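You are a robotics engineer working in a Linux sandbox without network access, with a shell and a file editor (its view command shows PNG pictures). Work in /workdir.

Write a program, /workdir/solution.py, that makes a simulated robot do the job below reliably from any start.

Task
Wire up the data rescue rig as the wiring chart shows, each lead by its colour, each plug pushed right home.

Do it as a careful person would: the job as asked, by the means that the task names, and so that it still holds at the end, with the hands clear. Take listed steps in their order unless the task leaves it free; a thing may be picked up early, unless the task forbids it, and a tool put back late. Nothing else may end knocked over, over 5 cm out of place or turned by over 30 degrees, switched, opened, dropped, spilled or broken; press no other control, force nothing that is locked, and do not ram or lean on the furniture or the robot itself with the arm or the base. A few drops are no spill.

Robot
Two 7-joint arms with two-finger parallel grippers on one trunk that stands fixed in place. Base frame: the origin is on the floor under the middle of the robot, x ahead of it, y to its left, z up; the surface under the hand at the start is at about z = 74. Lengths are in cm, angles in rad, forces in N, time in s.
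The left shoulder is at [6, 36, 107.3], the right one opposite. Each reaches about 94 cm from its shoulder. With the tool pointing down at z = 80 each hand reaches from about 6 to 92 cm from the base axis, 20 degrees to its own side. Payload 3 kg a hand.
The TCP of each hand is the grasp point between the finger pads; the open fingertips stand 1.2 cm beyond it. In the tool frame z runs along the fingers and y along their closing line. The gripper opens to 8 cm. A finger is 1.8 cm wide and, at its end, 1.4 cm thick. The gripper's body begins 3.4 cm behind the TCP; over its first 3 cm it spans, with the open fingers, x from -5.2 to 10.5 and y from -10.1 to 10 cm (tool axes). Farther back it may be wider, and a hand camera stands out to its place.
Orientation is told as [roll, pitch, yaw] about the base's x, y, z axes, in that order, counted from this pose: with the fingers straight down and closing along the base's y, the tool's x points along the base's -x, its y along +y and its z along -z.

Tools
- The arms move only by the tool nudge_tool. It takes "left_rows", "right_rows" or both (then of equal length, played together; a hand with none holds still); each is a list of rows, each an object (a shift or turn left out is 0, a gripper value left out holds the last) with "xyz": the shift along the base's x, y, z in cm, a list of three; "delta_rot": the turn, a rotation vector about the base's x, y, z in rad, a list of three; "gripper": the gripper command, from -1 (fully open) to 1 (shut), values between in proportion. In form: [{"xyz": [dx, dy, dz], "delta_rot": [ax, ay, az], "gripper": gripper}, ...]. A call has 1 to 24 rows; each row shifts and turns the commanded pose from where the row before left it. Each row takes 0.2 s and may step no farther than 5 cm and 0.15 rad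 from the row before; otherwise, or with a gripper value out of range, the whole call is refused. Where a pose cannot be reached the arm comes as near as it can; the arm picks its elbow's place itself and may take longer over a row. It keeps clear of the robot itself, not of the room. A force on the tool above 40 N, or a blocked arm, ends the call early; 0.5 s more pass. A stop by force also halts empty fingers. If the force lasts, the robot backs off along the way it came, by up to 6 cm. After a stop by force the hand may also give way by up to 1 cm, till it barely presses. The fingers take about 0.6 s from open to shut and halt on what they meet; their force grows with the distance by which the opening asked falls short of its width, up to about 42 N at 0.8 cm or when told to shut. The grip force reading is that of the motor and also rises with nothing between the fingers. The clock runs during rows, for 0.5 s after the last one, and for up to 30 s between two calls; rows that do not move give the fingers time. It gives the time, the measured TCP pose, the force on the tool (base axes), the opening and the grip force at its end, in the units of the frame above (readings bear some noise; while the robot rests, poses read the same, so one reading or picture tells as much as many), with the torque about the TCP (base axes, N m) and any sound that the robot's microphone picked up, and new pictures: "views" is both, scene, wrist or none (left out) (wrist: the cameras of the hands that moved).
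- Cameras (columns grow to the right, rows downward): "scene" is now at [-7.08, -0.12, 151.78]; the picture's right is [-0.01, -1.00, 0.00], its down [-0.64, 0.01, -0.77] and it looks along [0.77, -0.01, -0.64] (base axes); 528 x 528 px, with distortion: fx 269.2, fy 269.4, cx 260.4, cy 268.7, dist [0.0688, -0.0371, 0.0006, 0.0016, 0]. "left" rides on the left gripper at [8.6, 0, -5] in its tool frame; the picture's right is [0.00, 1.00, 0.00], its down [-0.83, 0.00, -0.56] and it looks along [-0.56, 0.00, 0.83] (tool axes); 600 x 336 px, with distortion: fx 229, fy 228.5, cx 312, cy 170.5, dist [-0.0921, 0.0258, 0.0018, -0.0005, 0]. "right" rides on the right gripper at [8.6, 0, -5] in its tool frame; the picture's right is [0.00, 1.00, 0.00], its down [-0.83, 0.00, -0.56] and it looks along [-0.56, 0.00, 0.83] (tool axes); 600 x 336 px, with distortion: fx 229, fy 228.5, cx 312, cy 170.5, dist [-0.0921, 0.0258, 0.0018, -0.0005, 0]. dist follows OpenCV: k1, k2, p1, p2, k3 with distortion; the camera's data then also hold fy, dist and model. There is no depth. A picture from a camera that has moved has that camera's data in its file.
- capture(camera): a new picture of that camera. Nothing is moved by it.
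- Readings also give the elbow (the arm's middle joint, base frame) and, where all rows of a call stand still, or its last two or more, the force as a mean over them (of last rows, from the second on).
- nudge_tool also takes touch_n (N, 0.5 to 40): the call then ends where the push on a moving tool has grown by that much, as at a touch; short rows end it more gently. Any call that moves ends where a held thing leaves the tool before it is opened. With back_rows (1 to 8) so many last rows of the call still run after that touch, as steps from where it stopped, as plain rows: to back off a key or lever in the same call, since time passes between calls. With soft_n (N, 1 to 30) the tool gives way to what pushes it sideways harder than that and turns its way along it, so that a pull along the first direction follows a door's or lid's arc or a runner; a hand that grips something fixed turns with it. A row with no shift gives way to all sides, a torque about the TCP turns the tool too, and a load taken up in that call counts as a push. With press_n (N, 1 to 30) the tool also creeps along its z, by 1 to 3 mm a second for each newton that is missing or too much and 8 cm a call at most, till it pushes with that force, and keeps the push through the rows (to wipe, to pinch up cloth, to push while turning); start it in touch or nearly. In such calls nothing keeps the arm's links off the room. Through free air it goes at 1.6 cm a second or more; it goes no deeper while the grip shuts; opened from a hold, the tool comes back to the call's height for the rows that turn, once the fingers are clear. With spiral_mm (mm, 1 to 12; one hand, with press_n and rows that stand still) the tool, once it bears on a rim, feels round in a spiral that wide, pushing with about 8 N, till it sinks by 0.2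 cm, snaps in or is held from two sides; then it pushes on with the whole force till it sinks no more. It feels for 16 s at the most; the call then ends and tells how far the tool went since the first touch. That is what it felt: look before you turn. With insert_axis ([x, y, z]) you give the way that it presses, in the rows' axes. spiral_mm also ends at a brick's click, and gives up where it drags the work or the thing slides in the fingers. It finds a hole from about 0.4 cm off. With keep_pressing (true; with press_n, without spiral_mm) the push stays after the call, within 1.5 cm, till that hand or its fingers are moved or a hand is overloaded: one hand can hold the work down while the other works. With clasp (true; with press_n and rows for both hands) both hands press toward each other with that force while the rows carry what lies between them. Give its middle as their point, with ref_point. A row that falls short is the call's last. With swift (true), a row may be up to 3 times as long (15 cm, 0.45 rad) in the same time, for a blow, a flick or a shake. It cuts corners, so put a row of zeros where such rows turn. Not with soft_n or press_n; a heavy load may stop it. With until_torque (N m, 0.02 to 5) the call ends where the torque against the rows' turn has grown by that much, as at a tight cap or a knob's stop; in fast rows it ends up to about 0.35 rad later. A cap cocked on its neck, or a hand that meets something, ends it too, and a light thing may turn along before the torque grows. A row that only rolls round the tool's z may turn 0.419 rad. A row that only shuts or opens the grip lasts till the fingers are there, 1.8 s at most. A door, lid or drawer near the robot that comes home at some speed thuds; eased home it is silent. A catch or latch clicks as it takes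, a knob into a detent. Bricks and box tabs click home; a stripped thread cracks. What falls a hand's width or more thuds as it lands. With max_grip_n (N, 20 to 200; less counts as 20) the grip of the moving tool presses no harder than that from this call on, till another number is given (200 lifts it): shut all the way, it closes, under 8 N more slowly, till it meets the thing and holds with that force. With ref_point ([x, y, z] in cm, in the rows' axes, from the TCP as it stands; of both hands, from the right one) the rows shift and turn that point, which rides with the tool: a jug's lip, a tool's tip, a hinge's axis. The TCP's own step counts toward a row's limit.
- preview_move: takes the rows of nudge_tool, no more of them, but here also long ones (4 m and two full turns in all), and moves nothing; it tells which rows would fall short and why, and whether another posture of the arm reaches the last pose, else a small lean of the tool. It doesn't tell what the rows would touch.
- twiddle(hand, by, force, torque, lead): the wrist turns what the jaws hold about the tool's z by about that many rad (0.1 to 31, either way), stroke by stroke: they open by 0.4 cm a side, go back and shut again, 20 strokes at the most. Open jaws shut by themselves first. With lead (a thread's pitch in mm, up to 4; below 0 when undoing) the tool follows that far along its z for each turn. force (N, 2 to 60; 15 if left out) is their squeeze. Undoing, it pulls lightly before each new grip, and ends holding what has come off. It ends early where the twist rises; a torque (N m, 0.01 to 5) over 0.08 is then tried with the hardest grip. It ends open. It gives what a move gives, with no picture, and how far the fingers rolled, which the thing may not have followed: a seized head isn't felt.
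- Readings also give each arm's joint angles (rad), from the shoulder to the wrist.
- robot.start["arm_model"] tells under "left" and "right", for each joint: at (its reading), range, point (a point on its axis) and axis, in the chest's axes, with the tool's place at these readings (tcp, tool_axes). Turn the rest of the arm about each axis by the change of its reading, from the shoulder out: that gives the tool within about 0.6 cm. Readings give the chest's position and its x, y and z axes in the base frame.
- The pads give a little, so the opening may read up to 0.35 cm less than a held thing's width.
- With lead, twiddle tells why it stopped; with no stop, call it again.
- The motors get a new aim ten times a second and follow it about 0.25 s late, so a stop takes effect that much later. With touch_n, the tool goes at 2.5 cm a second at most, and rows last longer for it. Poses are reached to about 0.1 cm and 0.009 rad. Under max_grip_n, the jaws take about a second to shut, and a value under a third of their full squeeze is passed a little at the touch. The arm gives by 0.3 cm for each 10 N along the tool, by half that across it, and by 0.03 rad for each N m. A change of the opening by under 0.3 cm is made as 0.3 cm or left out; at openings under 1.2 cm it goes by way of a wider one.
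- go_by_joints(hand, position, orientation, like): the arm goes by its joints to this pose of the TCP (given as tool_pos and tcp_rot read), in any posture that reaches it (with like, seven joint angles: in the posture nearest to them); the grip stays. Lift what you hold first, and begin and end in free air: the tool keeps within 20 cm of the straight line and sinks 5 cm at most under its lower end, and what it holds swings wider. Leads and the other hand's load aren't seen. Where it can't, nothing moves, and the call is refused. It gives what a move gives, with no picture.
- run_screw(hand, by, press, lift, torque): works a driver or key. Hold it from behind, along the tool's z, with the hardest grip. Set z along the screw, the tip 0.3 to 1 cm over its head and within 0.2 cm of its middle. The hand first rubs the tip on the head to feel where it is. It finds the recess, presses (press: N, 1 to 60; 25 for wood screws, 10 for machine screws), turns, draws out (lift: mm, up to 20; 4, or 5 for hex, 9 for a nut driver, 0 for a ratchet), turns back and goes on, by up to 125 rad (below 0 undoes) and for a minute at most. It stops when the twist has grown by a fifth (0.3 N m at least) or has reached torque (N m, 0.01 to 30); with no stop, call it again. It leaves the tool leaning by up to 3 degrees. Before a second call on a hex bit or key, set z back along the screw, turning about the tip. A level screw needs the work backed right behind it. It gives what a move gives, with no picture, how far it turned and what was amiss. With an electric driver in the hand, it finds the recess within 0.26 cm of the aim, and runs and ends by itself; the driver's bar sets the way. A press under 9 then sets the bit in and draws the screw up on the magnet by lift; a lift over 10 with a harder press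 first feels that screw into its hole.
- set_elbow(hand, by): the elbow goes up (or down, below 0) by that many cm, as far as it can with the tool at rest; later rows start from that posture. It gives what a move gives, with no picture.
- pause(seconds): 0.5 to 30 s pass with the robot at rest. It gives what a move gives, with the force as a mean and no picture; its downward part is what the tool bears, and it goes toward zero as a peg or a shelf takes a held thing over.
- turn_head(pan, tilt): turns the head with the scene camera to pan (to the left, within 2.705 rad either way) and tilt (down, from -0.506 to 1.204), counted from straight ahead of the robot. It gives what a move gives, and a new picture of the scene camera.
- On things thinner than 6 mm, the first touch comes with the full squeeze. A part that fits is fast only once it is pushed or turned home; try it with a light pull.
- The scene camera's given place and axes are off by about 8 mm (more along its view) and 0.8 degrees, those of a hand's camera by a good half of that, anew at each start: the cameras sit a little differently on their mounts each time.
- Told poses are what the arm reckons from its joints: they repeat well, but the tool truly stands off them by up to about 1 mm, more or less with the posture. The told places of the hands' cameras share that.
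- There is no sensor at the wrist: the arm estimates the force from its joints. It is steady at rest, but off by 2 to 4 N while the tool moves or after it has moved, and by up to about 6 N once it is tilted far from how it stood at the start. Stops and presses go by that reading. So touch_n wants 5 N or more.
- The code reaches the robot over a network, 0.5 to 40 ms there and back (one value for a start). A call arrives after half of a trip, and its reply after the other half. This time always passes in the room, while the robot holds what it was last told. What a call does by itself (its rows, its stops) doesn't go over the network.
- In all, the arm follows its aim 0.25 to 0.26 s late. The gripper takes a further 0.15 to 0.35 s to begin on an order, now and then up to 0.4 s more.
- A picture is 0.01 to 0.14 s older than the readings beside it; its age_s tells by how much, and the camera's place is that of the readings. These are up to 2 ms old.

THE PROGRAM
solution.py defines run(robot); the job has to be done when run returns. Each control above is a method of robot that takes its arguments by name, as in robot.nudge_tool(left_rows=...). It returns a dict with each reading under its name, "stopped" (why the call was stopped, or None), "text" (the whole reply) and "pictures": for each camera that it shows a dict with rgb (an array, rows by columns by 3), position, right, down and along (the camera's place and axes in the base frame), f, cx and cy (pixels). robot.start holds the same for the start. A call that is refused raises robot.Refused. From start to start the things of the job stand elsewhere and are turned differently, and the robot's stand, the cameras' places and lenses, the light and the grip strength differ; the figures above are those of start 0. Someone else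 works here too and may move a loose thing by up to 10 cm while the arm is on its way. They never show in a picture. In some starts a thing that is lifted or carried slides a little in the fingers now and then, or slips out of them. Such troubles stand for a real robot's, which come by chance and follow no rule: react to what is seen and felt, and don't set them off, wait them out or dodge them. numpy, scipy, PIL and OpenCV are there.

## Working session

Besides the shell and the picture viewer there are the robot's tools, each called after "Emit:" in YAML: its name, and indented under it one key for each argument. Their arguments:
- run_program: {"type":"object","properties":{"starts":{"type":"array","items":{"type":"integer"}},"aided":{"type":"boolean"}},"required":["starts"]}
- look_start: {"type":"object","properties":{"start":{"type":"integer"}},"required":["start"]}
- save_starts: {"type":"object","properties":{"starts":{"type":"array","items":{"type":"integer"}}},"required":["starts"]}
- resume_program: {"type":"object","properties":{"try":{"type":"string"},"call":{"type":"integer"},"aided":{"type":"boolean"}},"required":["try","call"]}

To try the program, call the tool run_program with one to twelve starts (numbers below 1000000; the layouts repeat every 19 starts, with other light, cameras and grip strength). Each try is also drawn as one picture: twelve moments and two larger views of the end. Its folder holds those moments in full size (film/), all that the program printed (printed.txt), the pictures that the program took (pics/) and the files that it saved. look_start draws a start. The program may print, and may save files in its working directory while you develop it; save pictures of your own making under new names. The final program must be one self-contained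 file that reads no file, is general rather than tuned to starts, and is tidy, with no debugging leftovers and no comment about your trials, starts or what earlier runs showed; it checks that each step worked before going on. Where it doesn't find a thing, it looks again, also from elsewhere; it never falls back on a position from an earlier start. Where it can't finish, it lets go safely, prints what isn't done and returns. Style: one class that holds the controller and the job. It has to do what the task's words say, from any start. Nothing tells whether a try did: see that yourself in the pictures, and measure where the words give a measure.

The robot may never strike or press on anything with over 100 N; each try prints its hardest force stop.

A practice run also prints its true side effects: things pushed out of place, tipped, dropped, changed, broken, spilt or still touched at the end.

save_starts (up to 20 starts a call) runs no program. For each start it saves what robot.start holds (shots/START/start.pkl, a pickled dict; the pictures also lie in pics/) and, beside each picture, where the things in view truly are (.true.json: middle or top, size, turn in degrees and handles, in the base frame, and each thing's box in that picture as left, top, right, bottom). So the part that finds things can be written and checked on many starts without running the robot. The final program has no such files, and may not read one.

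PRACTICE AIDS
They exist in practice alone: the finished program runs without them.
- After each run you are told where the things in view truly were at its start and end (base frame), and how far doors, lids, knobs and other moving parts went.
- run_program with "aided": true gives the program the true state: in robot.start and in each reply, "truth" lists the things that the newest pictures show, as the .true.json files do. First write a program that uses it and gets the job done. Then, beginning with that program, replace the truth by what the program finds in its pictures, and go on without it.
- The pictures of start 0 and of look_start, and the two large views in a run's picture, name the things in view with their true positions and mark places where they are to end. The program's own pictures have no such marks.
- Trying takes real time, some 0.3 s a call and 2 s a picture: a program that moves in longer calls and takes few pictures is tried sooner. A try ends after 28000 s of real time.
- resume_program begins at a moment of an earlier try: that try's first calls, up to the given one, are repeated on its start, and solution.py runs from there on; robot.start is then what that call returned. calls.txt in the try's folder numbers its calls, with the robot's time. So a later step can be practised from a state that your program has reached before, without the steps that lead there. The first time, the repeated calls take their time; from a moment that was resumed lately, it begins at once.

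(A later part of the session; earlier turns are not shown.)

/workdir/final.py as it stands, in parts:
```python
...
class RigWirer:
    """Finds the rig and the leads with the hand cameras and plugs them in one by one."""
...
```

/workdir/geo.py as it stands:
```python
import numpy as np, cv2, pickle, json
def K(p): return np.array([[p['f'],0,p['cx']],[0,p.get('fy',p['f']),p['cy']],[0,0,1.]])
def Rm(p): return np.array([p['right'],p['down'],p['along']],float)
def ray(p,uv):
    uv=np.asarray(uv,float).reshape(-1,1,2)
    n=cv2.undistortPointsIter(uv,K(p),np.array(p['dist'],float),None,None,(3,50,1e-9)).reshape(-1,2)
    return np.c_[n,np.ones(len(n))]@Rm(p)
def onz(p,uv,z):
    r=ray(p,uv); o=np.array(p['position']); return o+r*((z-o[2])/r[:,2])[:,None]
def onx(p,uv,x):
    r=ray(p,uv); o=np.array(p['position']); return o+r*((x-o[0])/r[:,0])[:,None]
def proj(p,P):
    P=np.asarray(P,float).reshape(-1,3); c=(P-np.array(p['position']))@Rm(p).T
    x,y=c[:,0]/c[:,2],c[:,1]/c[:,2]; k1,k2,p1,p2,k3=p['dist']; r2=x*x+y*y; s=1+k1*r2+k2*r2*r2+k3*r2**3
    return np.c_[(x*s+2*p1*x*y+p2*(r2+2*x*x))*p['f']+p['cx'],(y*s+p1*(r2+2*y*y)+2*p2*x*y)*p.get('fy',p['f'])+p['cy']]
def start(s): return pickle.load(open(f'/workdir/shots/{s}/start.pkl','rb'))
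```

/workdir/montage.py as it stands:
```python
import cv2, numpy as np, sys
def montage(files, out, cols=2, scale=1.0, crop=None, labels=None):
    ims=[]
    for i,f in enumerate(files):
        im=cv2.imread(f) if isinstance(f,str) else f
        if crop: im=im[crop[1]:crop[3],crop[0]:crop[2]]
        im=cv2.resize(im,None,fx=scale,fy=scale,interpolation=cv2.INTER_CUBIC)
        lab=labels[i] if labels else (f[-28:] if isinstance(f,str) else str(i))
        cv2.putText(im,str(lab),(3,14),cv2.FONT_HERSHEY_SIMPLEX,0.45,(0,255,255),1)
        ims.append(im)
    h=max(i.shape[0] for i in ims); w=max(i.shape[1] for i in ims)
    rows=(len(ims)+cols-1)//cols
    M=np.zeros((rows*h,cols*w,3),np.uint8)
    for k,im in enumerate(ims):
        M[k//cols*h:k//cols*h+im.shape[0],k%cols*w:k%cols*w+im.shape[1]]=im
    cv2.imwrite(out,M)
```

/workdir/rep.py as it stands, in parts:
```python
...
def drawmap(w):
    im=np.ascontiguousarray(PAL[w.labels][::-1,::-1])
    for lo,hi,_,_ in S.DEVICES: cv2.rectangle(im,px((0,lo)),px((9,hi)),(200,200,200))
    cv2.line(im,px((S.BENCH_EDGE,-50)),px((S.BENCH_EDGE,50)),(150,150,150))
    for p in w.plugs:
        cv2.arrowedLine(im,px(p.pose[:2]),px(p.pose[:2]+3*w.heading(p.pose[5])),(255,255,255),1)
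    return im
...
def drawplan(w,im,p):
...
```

```bash
cd /workdir && grep -E "CYCLE|plugs|PLAN|TROUBLE|push|straighten" runs/010_start9/log.txt | cut -c1-330; cat runs/010_start9/printed.txt | tail
```

```text
CYCLE 0 t 18.1 pic 10 cpu 0.0 seats {}
  plugs [('r', -5.7, 37.0, 75.1, 0.12), ('r', -17.3, -5.0, -90.3, 0.11), ('y', -17.0, 33.5, 87.9, 0.09), ('y', -19.4, -17.3, -93.3, 0.1), ('b', -16.6, -25.5, -103.3, 0.09), ('b', -24.6, 12.2, 138.8, 0.29), ('g', -3.0, 15.4, 84.7, 0.11), ('g', -6.6, -28.4, -94.5, 0.13)]
  PLAN grasp yellow [-17.05  33.51   0.6    0.     0.    87.9 ] cost 1.0 {'socket': 'supply 19 V', 'hands': ['left', 'right'], 'gap': 0.15}
   push True
CYCLE 1 t 60.9 pic 16 cpu 0.3 seats {'supply 19 V': (0.11, 0.18, False)}
  plugs [('r', -17.2, -5.0, -90.3, 0.11), ('r', -5.7, 37.0, 75.4, 0.11), ('y', -19.3, -16.3, -94.8, 0.11), ('b', -16.6, -25.5, -103.7, 0.09), ('b', -24.6, 12.2, 137.5, 0.29), ('g', -3.0, 15.4, 84.8, 0.1), ('g', -6.5, -28.4, -94.8, 0.13)]
  PLAN rake red [-5.74 37.    0.6   0.    0.   75.4 ] cost 5.0 {'hand': 'left', 'pose': array([ -4.81,  33.41,   1.37,   0.  , -10.  ,   0.  ]), 'end': array([-12.52,  33.41,   1.37,   0.  , -10.  ,   0.  ])}
CYCLE 2 t 79.8 pic 20 cpu 0.0 seats {'supply 19 V': (0.08, 0.17, False)}
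  plugs [('r', -13.6, 37.4, 92.9, 0.12), ('r', -17.5, -5.8, -90.0, 0.13), ('y', -19.3, -16.3, -94.7, 0.11), ('b', -16.6, -25.5, -103.4, 0.09), ('b', -24.5, 12.3, 135.5, 0.28), ('g', -3.0, 15.4, 84.8, 0.11), ('g', -6.5, -28.4, -94.3, 0.13)]
  PLAN grasp red [-13.58  37.36   0.6    0.     0.    92.89] cost 1.0 {'socket': 'supply 12 V', 'hands': ['left'], 'gap': 0.15}
   push True
CYCLE 3 t 122.0 pic 26 cpu 0.0 seats {'supply 19 V': (0.1, 0.18, False), 'supply 12 V': (0.09, 0.12, False)}
  plugs [('r', -17.4, -5.4, -97.2, 0.13), ('y', -19.3, -16.3, -94.3, 0.11), ('b', -16.6, -25.5, -103.4, 0.09), ('b', -24.5, 12.3, 135.6, 0.28), ('g', -3.0, 15.4, 85.1, 0.11), ('g', -6.5, -28.4, -94.6, 0.13)]
  PLAN grasp red [-17.35  -5.35   0.6    0.     0.   -97.23] cost 0.5 {'socket': 'dock 12 V', 'hands': ['left', 'right'], 'gap': 0.42}
   push True
CYCLE 4 t 168.2 pic 32 cpu 0.5 seats {'supply 19 V': (0.09, 0.18, False), 'supply 12 V': (0.08, 0.12, False), 'dock 12 V': (-0.05, 0.1, False)}
  plugs [('y', 0.0, 21.8, -1.1, 0.09), ('b', -16.1, -17.0, -20.2, 0.1), ('b', -16.2, -16.9, -198.1, 0.2), ('g', -6.6, -28.4, -94.5, 0.13), ('g', -3.0, 15.4, 85.7, 0.11)]
  PLAN rake green [ -6.55 -28.38   0.65   0.     0.   -94.52] cost 5.0 {'hand': 'right', 'pose': array([ -4.92, -24.61,   1.37,   0.  , -10.  ,   0.  ]), 'end': array([-12.52, -24.61,   1.37,   0.  , -10.  ,   0.  ])}
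CYCLE 5 t 188.5 pic 36 cpu 0.0 seats {'supply 19 V': (0.09, 0.18, False), 'supply 12 V': (0.08, 0.12, False), 'dock 12 V': (-0.04, 0.09, False)}
  plugs [('y', -0.0, 21.9, -0.8, 0.09), ('b', -16.1, -16.9, -20.6, 0.1), ('b', -16.2, -16.9, 160.3, 0.2), ('g', -14.0, -28.2, -97.5, 0.1), ('g', -3.1, 14.0, 83.3, 0.21)]
  PLAN grasp green [-13.97 -28.22   0.65   0.     0.   -97.48] cost 0.6 {'socket': 'store LAN', 'hands': ['right'], 'gap': 0.15}
   push True
CYCLE 6 t 231.3 pic 42 cpu 0.6 seats {'supply 19 V': (0.13, 0.17, False), 'supply 12 V': (0.1, 0.12, False), 'dock 12 V': (-0.04, 0.09, False), 'store LAN': (0.11, 0.13, False)}
  plugs [('y', -0.1, 21.9, -1.0, 0.09), ('b', -16.1, -17.0, -20.1, 0.1), ('b', -16.2, -16.9, -197.6, 0.2), ('g', -4.2, 10.1, 64.8, 0.11)]
  PLAN carry yellow [-0.06 21.89  0.6   0.    0.   -0.96] cost 8.3 {'hand': 'left', 'pose': array([-13.42,  20.1 ,   1.31,   0.  ,  -4.  ,  22.87]), 'opening': 1.5, 'path': array([-26.16,  15.38,   1.61,   0.  ,  -4.  , -23.44])}
CYCLE 7 t 256.4 pic 46 cpu 0.3 seats {'supply 12 V': (0.1, 0.13, False), 'dock 12 V': (-0.07, 0.1, False), 'store LAN': (0.13, 0.13, False)}
  plugs [('g', -4.1, 10.1, 64.4, 0.11)]
  PLAN rake green [-4.14 10.11  0.65  0.    0.   64.45] cost 5.3 {'hand': 'left', 'pose': array([ -3.48,   6.68,   1.43,   0.  , -16.  ,   0.  ]), 'end': array([-12.52,   6.68,   1.37,   0.  , -10.  ,   0.  ])}
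  TROUBLE stopped in row 6 (left hand): the force on the tool changed by as much as was asked; the commanded pose now lies on the row's line, as far along as the tool got
CYCLE 8 t 274.5 pic 50 cpu 0.3 seats {'supply 12 V': (0.1, 0.11, False), 'dock 12 V': (-0.02, 0.1, False), 'store LAN': (0.1, 0.13, False)}
  plugs [('g', -8.9, 10.5, 82.3, 0.11)]
  PLAN carry green [-8.86 10.54  0.65  0.    0.   82.26] cost 5.1 {'hand': 'right', 'pose': array([-9.42,  5.79,  1.31,  0.  , -4.  , 56.32]), 'opening': np.float64(2.0530694955377387), 'path': array([-13.36,   3.74,   1.61,   0.  ,  -4.  ,  91.67])}
CYCLE 9 t 299.1 pic 54 cpu 0.0 seats {'supply 12 V': (0.11, 0.11, False), 'dock 12 V': (-0.02, 0.1, False), 'store LAN': (0.13, 0.13, False)}
  plugs [('g', -13.7, 8.6, 91.1, 0.1)]
  PLAN grasp green [-13.67   8.61   0.65   0.     0.    91.07] cost 0.0 {'socket': 'cloner LAN', 'hands': ['right'], 'gap': 0.15}
   push True
CYCLE 10 t 347.6 pic 60 cpu 0.0 seats {'supply 12 V': (0.11, 0.12, False), 'dock 12 V': (-0.03, 0.1, False), 'store LAN': (0.11, 0.13, False), 'cloner LAN': (0.04, 0.16, False)}
  plugs []
Trying again: stopped in row 6 (left hand): the force on the tool changed by as much as was asked; the commanded pose now lies on the row's line, as far along as the tool got
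Not done: yellow into supply 19 V, yellow into cloner 19 V, blue into dock DATA, blue into cloner SOURCE
 0:g-y. 1:r-r 2:g-r. 3:g-r. 4:r-g 5:g-g. 6:c-y 7:r-g! 8:c-g 9:g-g.
```

```bash
cd /workdir && cat > cyc.py <<'E'
import sys,pickle,cv2,numpy as np
from rep import *
def load(run):
    d=pickle.load(open(f'runs/{run}/dev.pkl','rb')); w=S.RigWirer(R(start=start(0))); w.rig=d['rig']; w.mount=d['mount']; w.mat=d['mat']; return w,d
def setc(w,c):
    w.labels=cv2.imdecode(c['labels'],0); w.plugs=c['plugs']; w.seated=c['seated']; w.setbacks=c['setbacks']
if __name__=='__main__':
    run=sys.argv[1]; w,d=load(run); a=int(sys.argv[2]) if len(sys.argv)>2 else 0; b=int(sys.argv[3]) if len(sys.argv)>3 else 99
    ims=[];lab=[]
    for i,c in list(enumerate(d['cycles']))[a:b]:
        setc(w,c); ims.append(drawplan(w,drawmap(w),c['plan'])[40:]); p=c['plan']; lab.append(f'{i} '+(f'{p.deed} {p.plug.colour}' if p else ''))
    montage(ims,'v/cyc.png',cols=2,scale=0.8,labels=lab)
E
python cyc.py 010_start9
```

```text
(no output)
```

View /workdir/v/cyc.png

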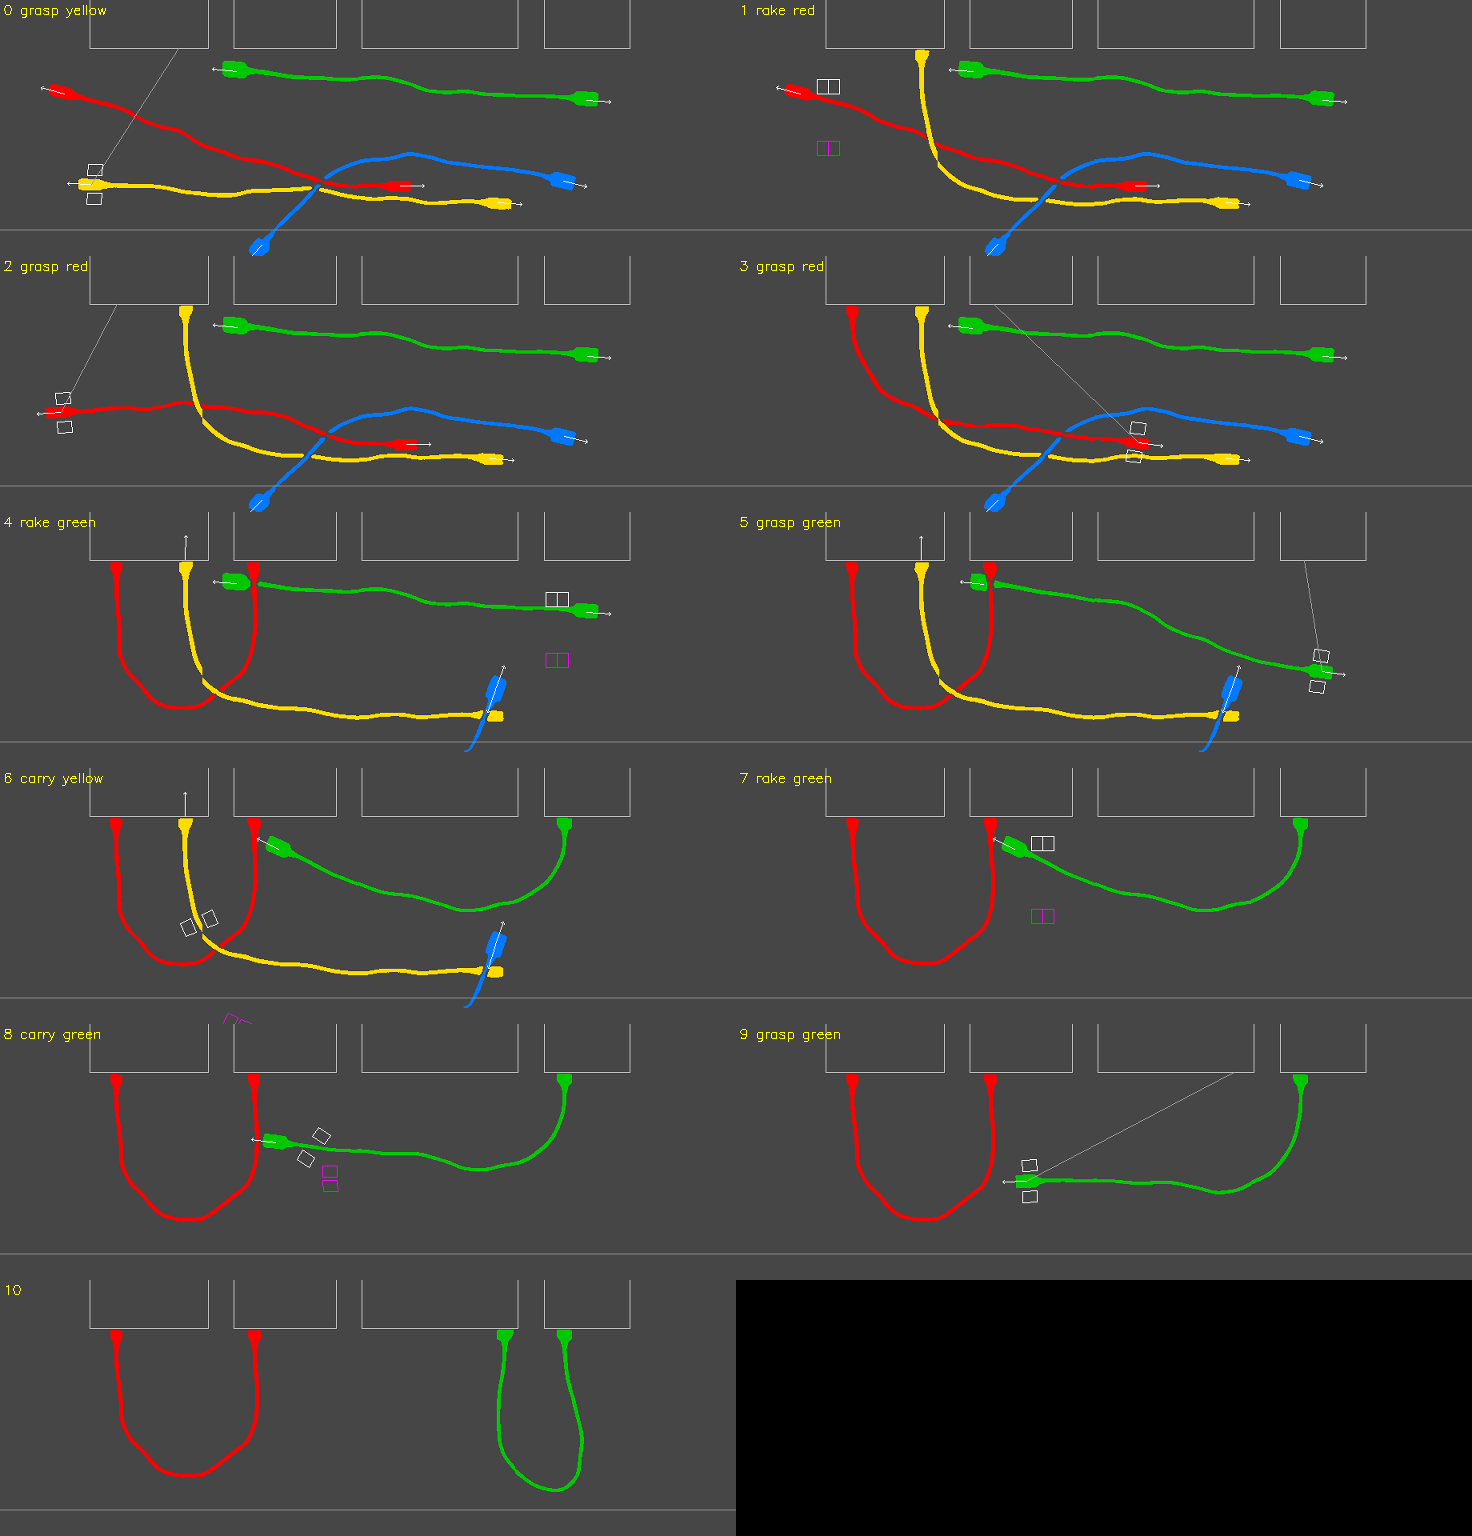

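```bash
cd /workdir && grep -E "CYCLE|plugs|PLAN|TROUBLE|push|straighten" runs/010_start0/log.txt | grep -v CYCLE | cut -c1-230; python cyc.py 010_start0 0 12; cp v/cyc.png v/cyc1.png; python cyc.py 010_start0 12 24
```

```text
  plugs [('r', -6.0, 36.5, 91.2, 0.13), ('r', -4.4, -7.3, -88.4, 0.14), ('y', -15.2, -17.7, -88.2, 0.12), ('y', -17.0, 33.1, 92.2, 0.1), ('b', -10.6, -25.1, -90.9, 0.09), ('b', -10.0, 18.8, 88.8, 0.1), ('g', -7.7, -38.4, -88.2, 0.
  PLAN grasp yellow [-17.04  33.12   0.6    0.     0.    92.2 ] cost 0.7 {'socket': 'supply 19 V', 'hands': ['left'], 'gap': 0.15}
   push True
  plugs [('r', -4.4, -7.3, -88.3, 0.13), ('r', -6.0, 36.6, 91.4, 0.13), ('y', -15.3, -16.8, -89.0, 0.13), ('y', -2.4, 22.9, 6.2, 0.13), ('b', -10.6, -25.1, -90.7, 0.09), ('b', -10.0, 18.8, 88.8, 0.1), ('g', -7.7, -38.4, -88.1, 0.1
  PLAN carry yellow [-2.39 22.89  0.6   0.    0.    6.24] cost 5.9 {'hand': 'left', 'pose': array([-8.  , 22.06,  1.31,  0.  , -4.  , 10.63]), 'opening': 1.5, 'path': array([-15.29,  18.37,   1.61,   0.  ,  -4.  ,  72.03])}
  plugs [('r', -4.4, -7.4, -88.1, 0.14), ('r', -6.0, 36.5, 91.0, 0.13), ('y', -12.8, 23.6, 47.5, 0.11), ('y', -13.9, -18.9, -64.6, 0.1), ('b', -10.5, -25.1, -90.5, 0.09), ('b', -10.0, 18.8, 88.8, 0.1), ('g', -7.6, -38.4, -87.8, 0.
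  PLAN grasp yellow [-12.75  23.65   0.6    0.     0.    47.47] cost 0.0 {'socket': 'supply 19 V', 'hands': ['left'], 'gap': 0.15}
   push True
  plugs [('r', -6.0, 36.6, 91.2, 0.13), ('r', -4.4, -7.3, -88.5, 0.14), ('y', -14.2, -18.5, -66.9, 0.11), ('b', -10.5, -25.1, -90.2, 0.09), ('b', -10.0, 18.7, 89.0, 0.11), ('g', -7.6, -38.4, -88.0, 0.14), ('g', -8.4, 5.4, 90.6, 0.
  PLAN rake red [-5.96 36.57  0.6   0.    0.   91.15] cost 5.0 {'hand': 'left', 'pose': array([ -4.69,  32.8 ,   1.43,   0.  , -16.  ,   0.  ]), 'end': array([-12.52,  32.8 ,   1.37,   0.  , -10.  ,   0.  ])}
  plugs [('r', -4.4, -6.0, -86.6, 0.14), ('r', -14.1, 36.4, 102.5, 0.12), ('y', -14.2, -18.5, -66.8, 0.1), ('b', -10.6, -25.1, -90.6, 0.09), ('b', -10.1, 18.8, 91.9, 0.13), ('g', -7.7, -38.4, -87.6, 0.14), ('g', -8.4, 5.4, 90.7, 0
  PLAN grasp red [-14.12  36.44   0.6    0.     0.   102.48] cost 0.9 {'socket': 'supply 12 V', 'hands': ['left'], 'gap': 0.15}
   push True
  plugs [('r', -4.3, -5.3, -79.6, 0.15), ('r', -2.3, 30.8, 14.9, 0.1), ('y', -14.2, -18.5, -67.3, 0.1), ('b', -10.6, -25.2, -90.8, 0.09), ('b', -10.1, 18.7, 89.0, 0.1), ('g', -7.7, -38.4, -87.9, 0.14), ('g', -8.4, 5.3, 90.2, 0.1)]
  PLAN carry red [-2.29 30.82  0.6   0.    0.   14.86] cost 5.8 {'hand': 'left', 'pose': array([-5.94, 29.78,  1.31,  0.  , -4.  , 19.63]), 'opening': 1.5, 'path': array([-13.39,  31.02,   1.61,   0.  ,  -4.  ,  91.67])}
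  plugs [('r', -3.7, -6.7, -79.9, 0.14), ('r', -13.3, 34.8, 81.2, 0.12), ('y', -14.2, -18.5, -67.1, 0.1), ('b', -10.5, -25.2, -90.8, 0.09), ('b', -10.1, 18.8, 89.6, 0.1), ('g', -7.7, -38.4, -87.7, 0.15), ('g', -8.4, 5.4, 89.6, 0.1
  PLAN grasp red [-13.31  34.81   0.6    0.     0.    81.18] cost 0.1 {'socket': 'supply 12 V', 'hands': ['left'], 'gap': 0.15}
   push True
  plugs [('r', -3.8, -6.1, -73.1, 0.14), ('y', -14.2, -18.5, -67.5, 0.1), ('b', -10.5, -25.1, -90.5, 0.1), ('b', -10.0, 18.9, 89.6, 0.08), ('g', -7.6, -38.4, -87.7, 0.15), ('g', -8.4, 5.4, 91.8, 0.12)]
  PLAN carry red [ -3.78  -6.14   0.6    0.     0.   -73.1 ] cost 7.1 {'hand': 'left', 'pose': array([ -5.45,  -0.73,   1.31,   0.  ,  -4.  , -10.81]), 'opening': np.float64(4.956390058553736), 'path': array([-13.33,   6.66,   1.6
  plugs [('r', -13.3, 1.5, -87.6, 0.12), ('y', -14.4, -17.9, -75.3, 0.11), ('b', -10.5, -25.1, -90.6, 0.09), ('b', -10.0, 18.8, 87.9, 0.09), ('g', -7.6, -38.4, -87.5, 0.15), ('g', -9.6, 5.3, 93.8, 0.1)]
  PLAN grasp red [-13.28   1.51   0.6    0.     0.   -87.56] cost 0.5 {'socket': 'dock 12 V', 'hands': ['left', 'right'], 'gap': 0.42}
   push True
  plugs [('y', -14.5, -17.6, -76.6, 0.11), ('b', -10.5, -25.2, -90.5, 0.1), ('b', -10.0, 18.7, 88.2, 0.1), ('g', -7.6, -38.4, -87.6, 0.15), ('g', -9.6, 5.3, 93.8, 0.1)]
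  PLAN grasp yellow [-14.46 -17.61   0.6    0.     0.   -76.64] cost 0.8 {'socket': 'cloner 19 V', 'hands': ['left', 'right'], 'gap': 0.15}
   push True
  plugs [('b', -10.5, -25.1, -90.6, 0.1), ('b', -10.0, 18.8, 88.0, 0.1), ('g', -7.6, -38.4, -87.8, 0.15), ('g', -9.6, 5.4, 94.3, 0.1)]
  PLAN grasp green [ -7.63 -38.41   0.65   0.     0.   -87.83] cost 0.2 {'socket': 'store LAN', 'hands': ['right'], 'gap': 0.15}
  TROUBLE the right hand fell short
   straighten right
  plugs [('b', -10.5, -25.1, -90.5, 0.1), ('b', -10.0, 18.7, 87.7, 0.1), ('g', -7.6, -38.4, -88.2, 0.14), ('g', -9.6, 5.3, 94.3, 0.1)]
  PLAN rake blue [-10.53 -25.12   0.5    0.     0.   -90.47] cost 5.0 {'hand': 'right', 'pose': array([ -9.2 , -21.33,   1.37,   0.  , -10.  ,   0.  ]), 'end': array([-12.52, -21.33,   1.37,   0.  , -10.  ,   0.  ])}
  TROUBLE stopped in row 8 (right hand): the force on the tool changed by as much as was asked; the commanded pose now lies on the row's line, as far along as the tool got
  plugs [('b', -10.5, -25.2, -90.8, 0.1), ('b', -10.0, 18.8, 88.0, 0.1), ('g', -7.6, -38.5, -88.3, 0.14), ('g', -9.5, 5.4, 94.1, 0.1)]
  PLAN grasp green [ -7.64 -38.46   0.65   0.     0.   -88.27] cost 3.2 {'socket': 'store LAN', 'hands': ['right'], 'gap': 0.15}
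   push True
  plugs [('b', -10.0, 18.8, 87.3, 0.1), ('b', -10.5, -25.1, -90.0, 0.13), ('g', -9.2, 6.1, 91.3, 0.1)]
  PLAN rake green [-9.24  6.14  0.65  0.    0.   91.34] cost 6.2 {'hand': 'left', 'pose': array([ -7.87,   2.35,   1.37,   0.  , -10.  ,   0.  ]), 'end': array([-12.52,   2.35,   1.37,   0.  , -10.  ,   0.  ])}
  TROUBLE the left hand fell short
  plugs [('b', -10.0, 18.7, 87.7, 0.1), ('b', -10.6, -25.2, -90.4, 0.13), ('g', -9.3, 6.1, 91.6, 0.1)]
  PLAN rake green [-9.29  6.09  0.65  0.    0.   91.61] cost 8.3 {'hand': 'right', 'pose': array([ -8.53,  -4.56,   1.37,   0.  , -10.  ,   0.  ]), 'end': array([-12.52,  -4.56,   1.37,   0.  , -10.  ,   0.  ])}
  plugs [('b', -10.0, 18.7, 86.5, 0.1), ('b', -10.6, -24.8, -82.0, 0.14), ('g', -9.7, 6.2, 68.1, 0.11)]
  PLAN rake green [-9.68  6.19  0.65  0.    0.   68.14] cost 9.2 {'hand': 'left', 'pose': array([ -9.  ,   2.63,   1.37,   0.  , -10.  ,   0.  ]), 'end': array([-12.52,   2.63,   1.37,   0.  , -10.  ,   0.  ])}
  plugs [('b', -10.2, 18.4, 74.1, 0.1), ('b', -10.6, -24.8, -81.9, 0.13), ('g', -12.1, 6.1, 59.4, 0.09)]
  PLAN grasp green [-12.06   6.06   0.65   0.     0.    59.37] cost 0.5 {'socket': 'cloner LAN', 'hands': ['right', 'left'], 'gap': 0.42}
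   push True
  plugs [('b', -10.2, 18.3, 74.4, 0.09), ('b', -10.6, -24.9, -81.6, 0.13)]
  PLAN carry blue [-10.2   18.34   0.5    0.     0.    74.38] cost 5.4 {'hand': 'right', 'pose': array([-11.91,  12.83,   1.31,   0.  ,  -4.  ,  67.87]), 'opening': 1.5, 'path': array([-13.44,   4.54,   1.61,   0.  ,  -4.  ,  90.6
  TROUBLE the blue cord is not in the fingers
  plugs [('b', -10.2, 18.4, 71.7, 0.1), ('b', -10.6, -24.9, -81.0, 0.12)]
  PLAN carry blue [-10.22  18.35   0.5    0.     0.    71.72] cost 6.1 {'hand': 'right', 'pose': array([-13.11,  10.29,   1.31,   0.  ,  -4.  ,  71.97]), 'opening': 1.5, 'path': array([-13.36,   1.55,   1.61,   0.  ,  -4.  ,  90.9
  TROUBLE the blue cord is not in the fingers
  plugs [('b', -10.5, 18.4, 72.0, 0.1), ('b', -10.6, -24.9, -81.1, 0.13)]
  PLAN grasp blue [-10.5  18.4   0.5   0.    0.   72. ] cost 4.0 {'socket': 'dock DATA', 'hands': ['left', 'right'], 'gap': 0.42}
   push True
  plugs [('b', -10.6, -24.7, -88.2, 0.13)]
  PLAN rake blue [-10.55 -24.7    0.5    0.     0.   -88.23] cost 5.6 {'hand': 'right', 'pose': array([ -9.34, -18.92,   1.37,   0.  , -10.  ,   0.  ]), 'end': array([-12.52, -18.92,   1.37,   0.  , -10.  ,   0.  ])}
  plugs [('b', -13.1, -24.9, -93.4, 0.1)]
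  PLAN grasp blue [-13.14 -24.88   0.5    0.     0.   -93.45] cost 4.6 {'socket': 'cloner SOURCE', 'hands': ['right', 'left'], 'gap': 0.42}
   push True
  plugs []
   push True
  plugs []
```

View /workdir/v/cyc1.png

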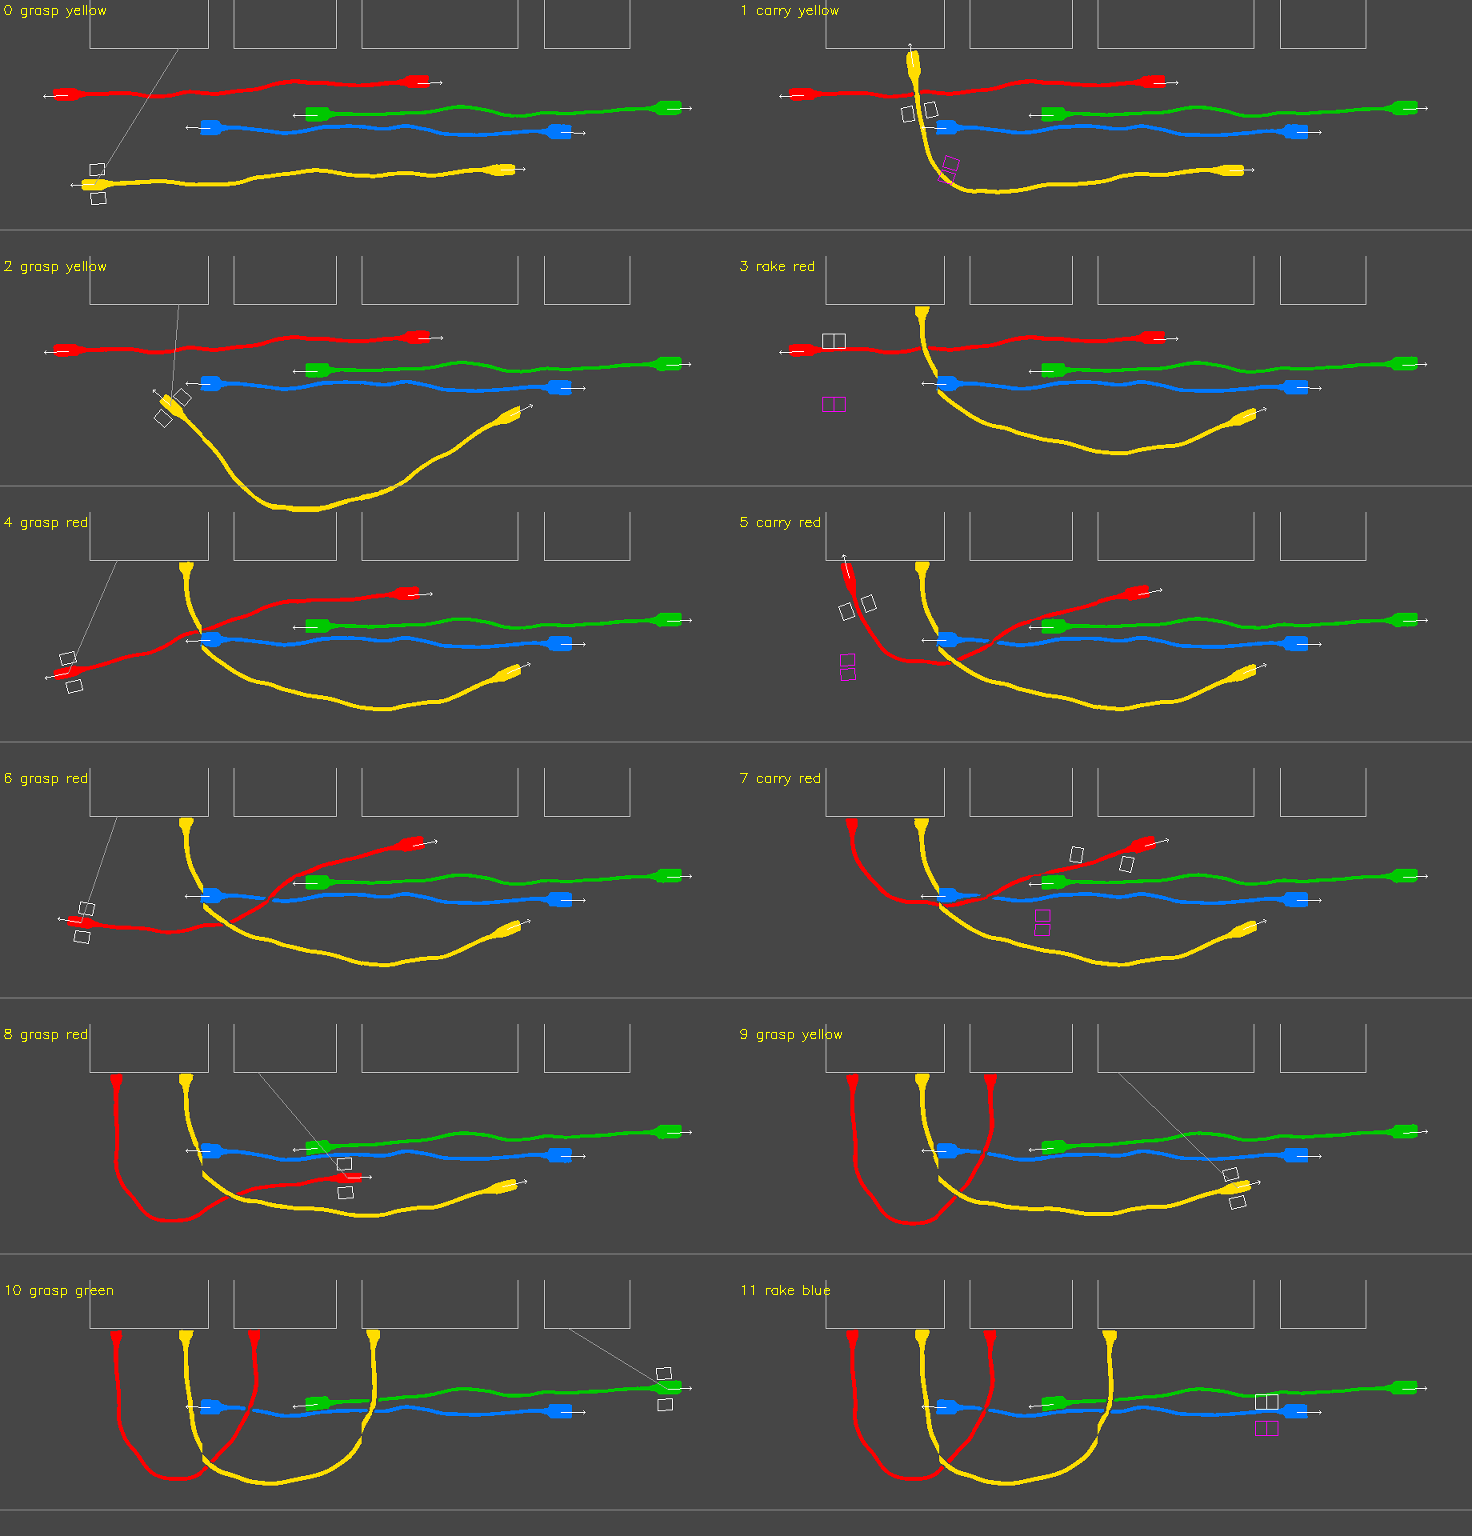

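View /workdir/v/cyc.png

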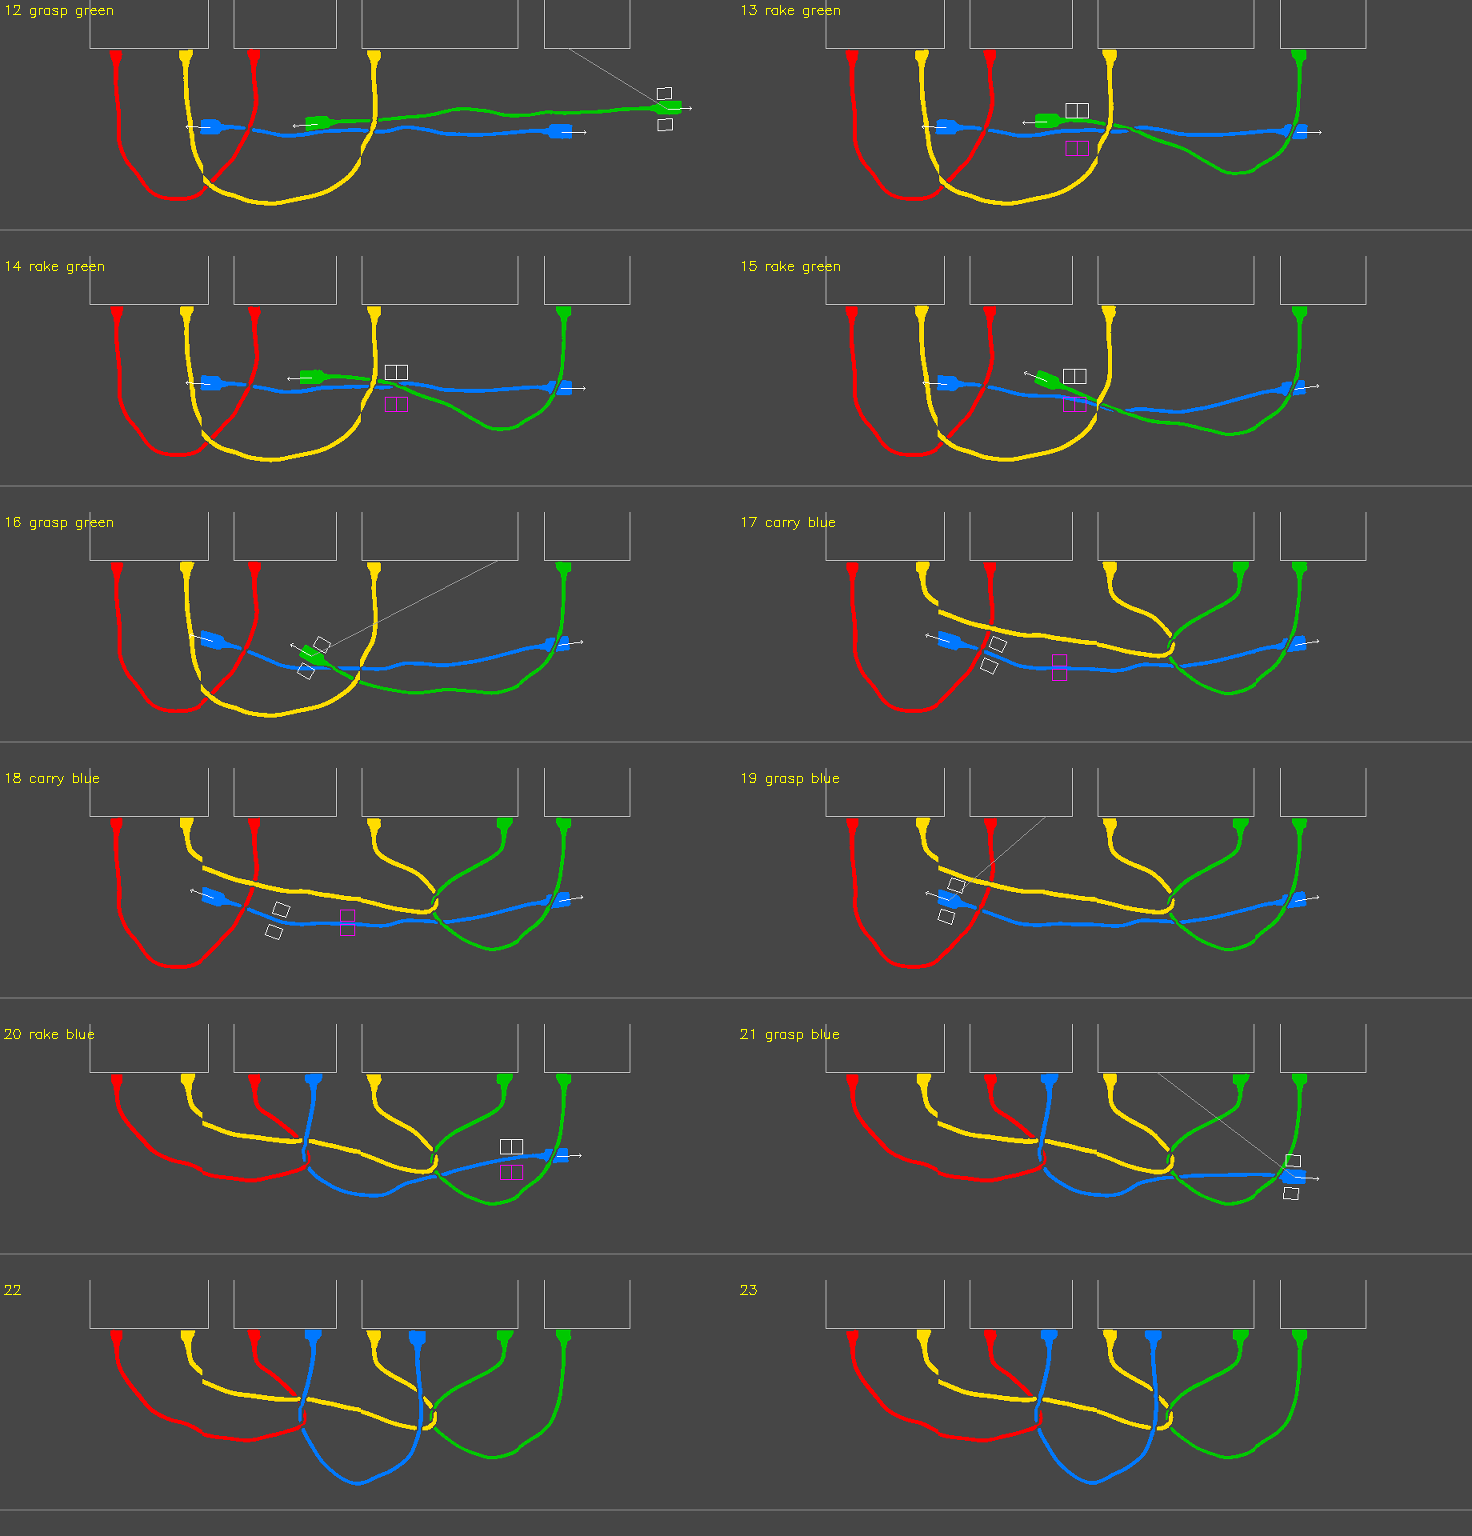

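```bash
cd /workdir && cat > seg.sh <<'E'
# seg.sh run cycle [cols]
awk -v c="$2" '/^CYCLE/{p=($2==c)} p' runs/$1/log.txt | grep -v "^  plugs" | cut -c1-${3:-200}
E
bash seg.sh 010_start0 0; bash seg.sh 010_start0 4 | tail -22
```

```text
CYCLE 0 t 17.7 pic 10 cpu 0.0 seats {}
  PLAN grasp yellow [-17.04  33.12   0.6    0.     0.    92.2 ] cost 0.7 {'socket': 'supply 19 V', 'hands': ['left'], 'gap': 0.15}
     21.9 right [-20.97 -49.99  28.01  -0.11   0.     0.19] lag [-0.03 -0.01 -0.01] F [-1. -1. -0.] 8.0 [ 0.  -0.4 -0.4  2.6 -0.2  0.9 -0.2]  
     25.8 left [-17.05  36.56   8.97   0.06  10.03  91.98] lag [-0.12  0.06  0.03] F [-2.  0. -2.] 2.24 [ 0.2  0.1 -0.2  2.7  0.6  0.4  1.1]  
   fit pic 14 yellow guess [-17.04  33.12   0.6    0.     0.    92.2 ] -> [-17.    33.09   0.6    0.     0.    92.02] 0.07
      true [-17.    33.19   0.6    0.     0.    92.07] [74.0, 75.2]
     27.1 left [-16.84  32.71   8.98   0.11  -6.3   91.86] lag [-0.15  0.04  0.02] F [-1.  2. -0.] 2.24 [ 0.5  0.1 -0.4  2.7 -0.2  0.3  1.9]  
     28.0 left [-16.87  32.7    3.94   0.17  -6.07  91.86] lag [-0.12  0.05 -0.  ] F [-1. -1. -2.] 2.24 [ 0.4  0.3 -0.3  2.7 -0.   0.2  1.8]  
     29.9 left [-16.85  32.74   1.46   0.06  -6.07  91.86] lag [-0.14  0.01 -0.02] F [-2. -0. -0.] 2.24 [ 0.4  0.4 -0.3  2.6  0.   0.1  1.8]  
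     grip left 1.1 41.9  
     42.3 left [-6.5  22.65  4.09  0.   -5.9  -0.1 ] lag [-0.18  0.05 -0.02] F [-3.  2. -2.] 1.1 [ 0.2  0.5  0.   2.3 -0.2  0.2  0.4]  
   fit pic 15 yellow guess [-6.13 22.65  3.22 -0.06  0.17 -0.1 ] -> [-5.27 22.65  2.91 -0.06  2.56 -0.1 ] 0.15
      true [-5.99 22.6   3.2   0.    0.    0.07] [76.6, 77.8]
   socket supply 19 V [0.   0.04 0.02]
     43.8 left [-4.1  22.67  4.35  0.   -8.48 -0.21] lag [-0.18  0.06 -0.01] F [-4.  0. -1.] 1.1 [ 0.2  0.5  0.   2.3 -0.2  0.2  0.4]  
     45.5 left [-2.9  22.73  4.38  0.   -8.48 -0.21] lag [-0.18  0.07 -0.04] F [-4.  1. -2.] 1.1 [ 0.2  0.5  0.   2.2 -0.2  0.2  0.4]  
     46.4 left [-2.89 22.72  4.37  0.11 -8.42 -0.21] lag [ 0.06  0.08 -0.03] F [-10.   1.   0.] 1.1 [ 0.2  0.5  0.   2.2 -0.2  0.2  0.4]  
     47.4 left [-2.89 22.72  4.37  0.06 -8.19 -0.21] lag [ 0.31  0.08 -0.03] F [-19.   2.   3.] 1.1 [ 0.2  0.5  0.   2.2 -0.2  0.2  0.4]  
     48.5 left [-2.88 22.72  4.37  0.17 -8.08 -0.21] lag [ 0.55  0.08 -0.03] F [-25.   2.   5.] 1.1 [ 0.2  0.5  0.   2.2 -0.2  0.2  0.4]  
     49.4 left [-2.88 22.72  4.37  0.17 -7.91 -0.21] lag [ 0.8   0.08 -0.03] F [-33.   3.   8.] 1.1 [ 0.2  0.5  0.   2.2 -0.2  0.2  0.4]  
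     50.5 left [-2.89 22.72  4.35  0.06 -8.42 -0.21] lag [ 0.06  0.08 -0.01] F [-10.   1.   0.] 1.1 [ 0.2  0.5  0.   2.2 -0.2  0.2  0.4]  
   push True
     grip left 2.2 0.1  
     53.5 left [-2.71 22.7  16.04  0.   -8.54 -0.1 ] lag [-0.12  0.1  -0.04] F [-2. -0. -4.] 2.2 [ 0.2  0.3  0.1  2.3 -0.1  0.5  0.3]  
     145.4 right [-21.26 -50.1   27.99   0.52   0.23   0.25] lag [0.26 0.1  0.01] F [-1. -1.  0.] 8.0 [ 0.2 -0.5 -0.6  2.6 -0.3  1.  -0.1]  
     149.6 left [-14.79  39.8    9.01   0.11   9.8  102.46] lag [-0.09  0.06 -0.01] F [-3. -0. -2.] 2.16 [ 0.2  0.2 -0.3  2.6  0.6  0.4  1.2]  
   fit pic 34 red guess [-14.12  36.44   0.6    0.     0.   102.48] -> [-14.06  36.45   0.6    0.     0.   102.47] 0.09
      true [-14.2   36.59   0.6    0.     0.   102.07] [74.0, 75.2]
     150.9 left [-13.86  36.07   9.05   0.    -6.3  102.35] lag [-0.12  0.04 -0.05] F [-0.  1. -3.] 2.16 [ 0.6  0.2 -0.6  2.6  0.   0.4  1.8]  
     151.9 left [-13.83  36.03   4.02   0.    -6.19 102.35] lag [-0.15  0.08 -0.08] F [-2. -1.  0.] 2.16 [ 0.5  0.4 -0.4  2.6  0.2  0.3  1.7]  
     153.8 left [-13.84  36.04   1.48   0.    -6.19 102.35] lag [-0.14  0.07 -0.04] F [-4. -0. -1.] 2.16 [ 0.4  0.5 -0.3  2.5  0.2  0.2  1.7]  
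     grip left 1.1 41.9  
     164.0 left [-6.56 30.15  4.18  0.29 -6.02 -0.21] lag [-0.2   0.15 -0.09] F [-2. -0. -1.] 1.1 [ 0.1  0.5 -0.   2.4 -0.   0.2  0.1]  
   fit pic 35 red guess [-6.1  30.15  3.29  0.28  0.06 -0.18] -> [-5.22 30.15  2.98  0.28  1.44 -0.18] 0.15
      true [-5.9  30.1   3.3   0.    1.    0.07] [76.7, 78.0]
   socket supply 12 V [0. 0. 0.]
     165.6 left [-4.23 30.19  4.42  0.34 -7.33 -0.21] lag [-0.14  0.11 -0.06] F [-3.  1. -3.] 1.1 [ 0.1  0.5 -0.   2.3 -0.   0.2  0.1]  
     167.3 left [-2.97 30.23  4.35  0.34 -7.33 -0.21] lag [-0.2   0.19 -0.04] F [-4.  1. -2.] 1.1 [ 0.1  0.5 -0.   2.3 -0.   0.2  0.1]  
     168.4 left [-2.97 30.23  4.35  0.34 -7.22 -0.21] lag [ 0.05  0.19 -0.04] F [-10.   1.   0.] 1.1 [ 0.1  0.5 -0.   2.3 -0.   0.2  0.1]  
     169.3 left [-2.96 30.23  4.36  0.4  -6.88 -0.21] lag [ 0.29  0.19 -0.05] F [-19.   1.   3.] 1.1 [ 0.1  0.5 -0.   2.3 -0.   0.2  0.1]  
     170.2 left [-2.96 30.23  4.37  0.4  -6.82 -0.21] lag [ 0.54  0.19 -0.06] F [-25.   2.   4.] 1.1 [ 0.1  0.5 -0.   2.3 -0.   0.2  0.1]  
     171.3 left [-2.95 30.24  4.38  0.4  -6.59 -0.38] lag [ 0.78  0.18 -0.07] F [-34.   0.   7.] 1.1 [ 0.1  0.5 -0.   2.3 -0.   0.2  0.1]  
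     172.4 left [-2.96 30.23  4.35  0.29 -7.1  -0.21] lag [ 0.06  0.19 -0.04] F [-13.   1.   0.] 1.1 [ 0.1  0.5 -0.   2.3 -0.   0.2  0.1]  
   push True
     grip left 2.2 0.2  
     175.3 left [-2.81 30.28 16.02  0.29 -7.62 -0.21] lag [-0.09  0.14 -0.02] F [-2. -1. -2.] 2.2 [ 0.1  0.2 -0.   2.3 -0.   0.5  0.1]  
```

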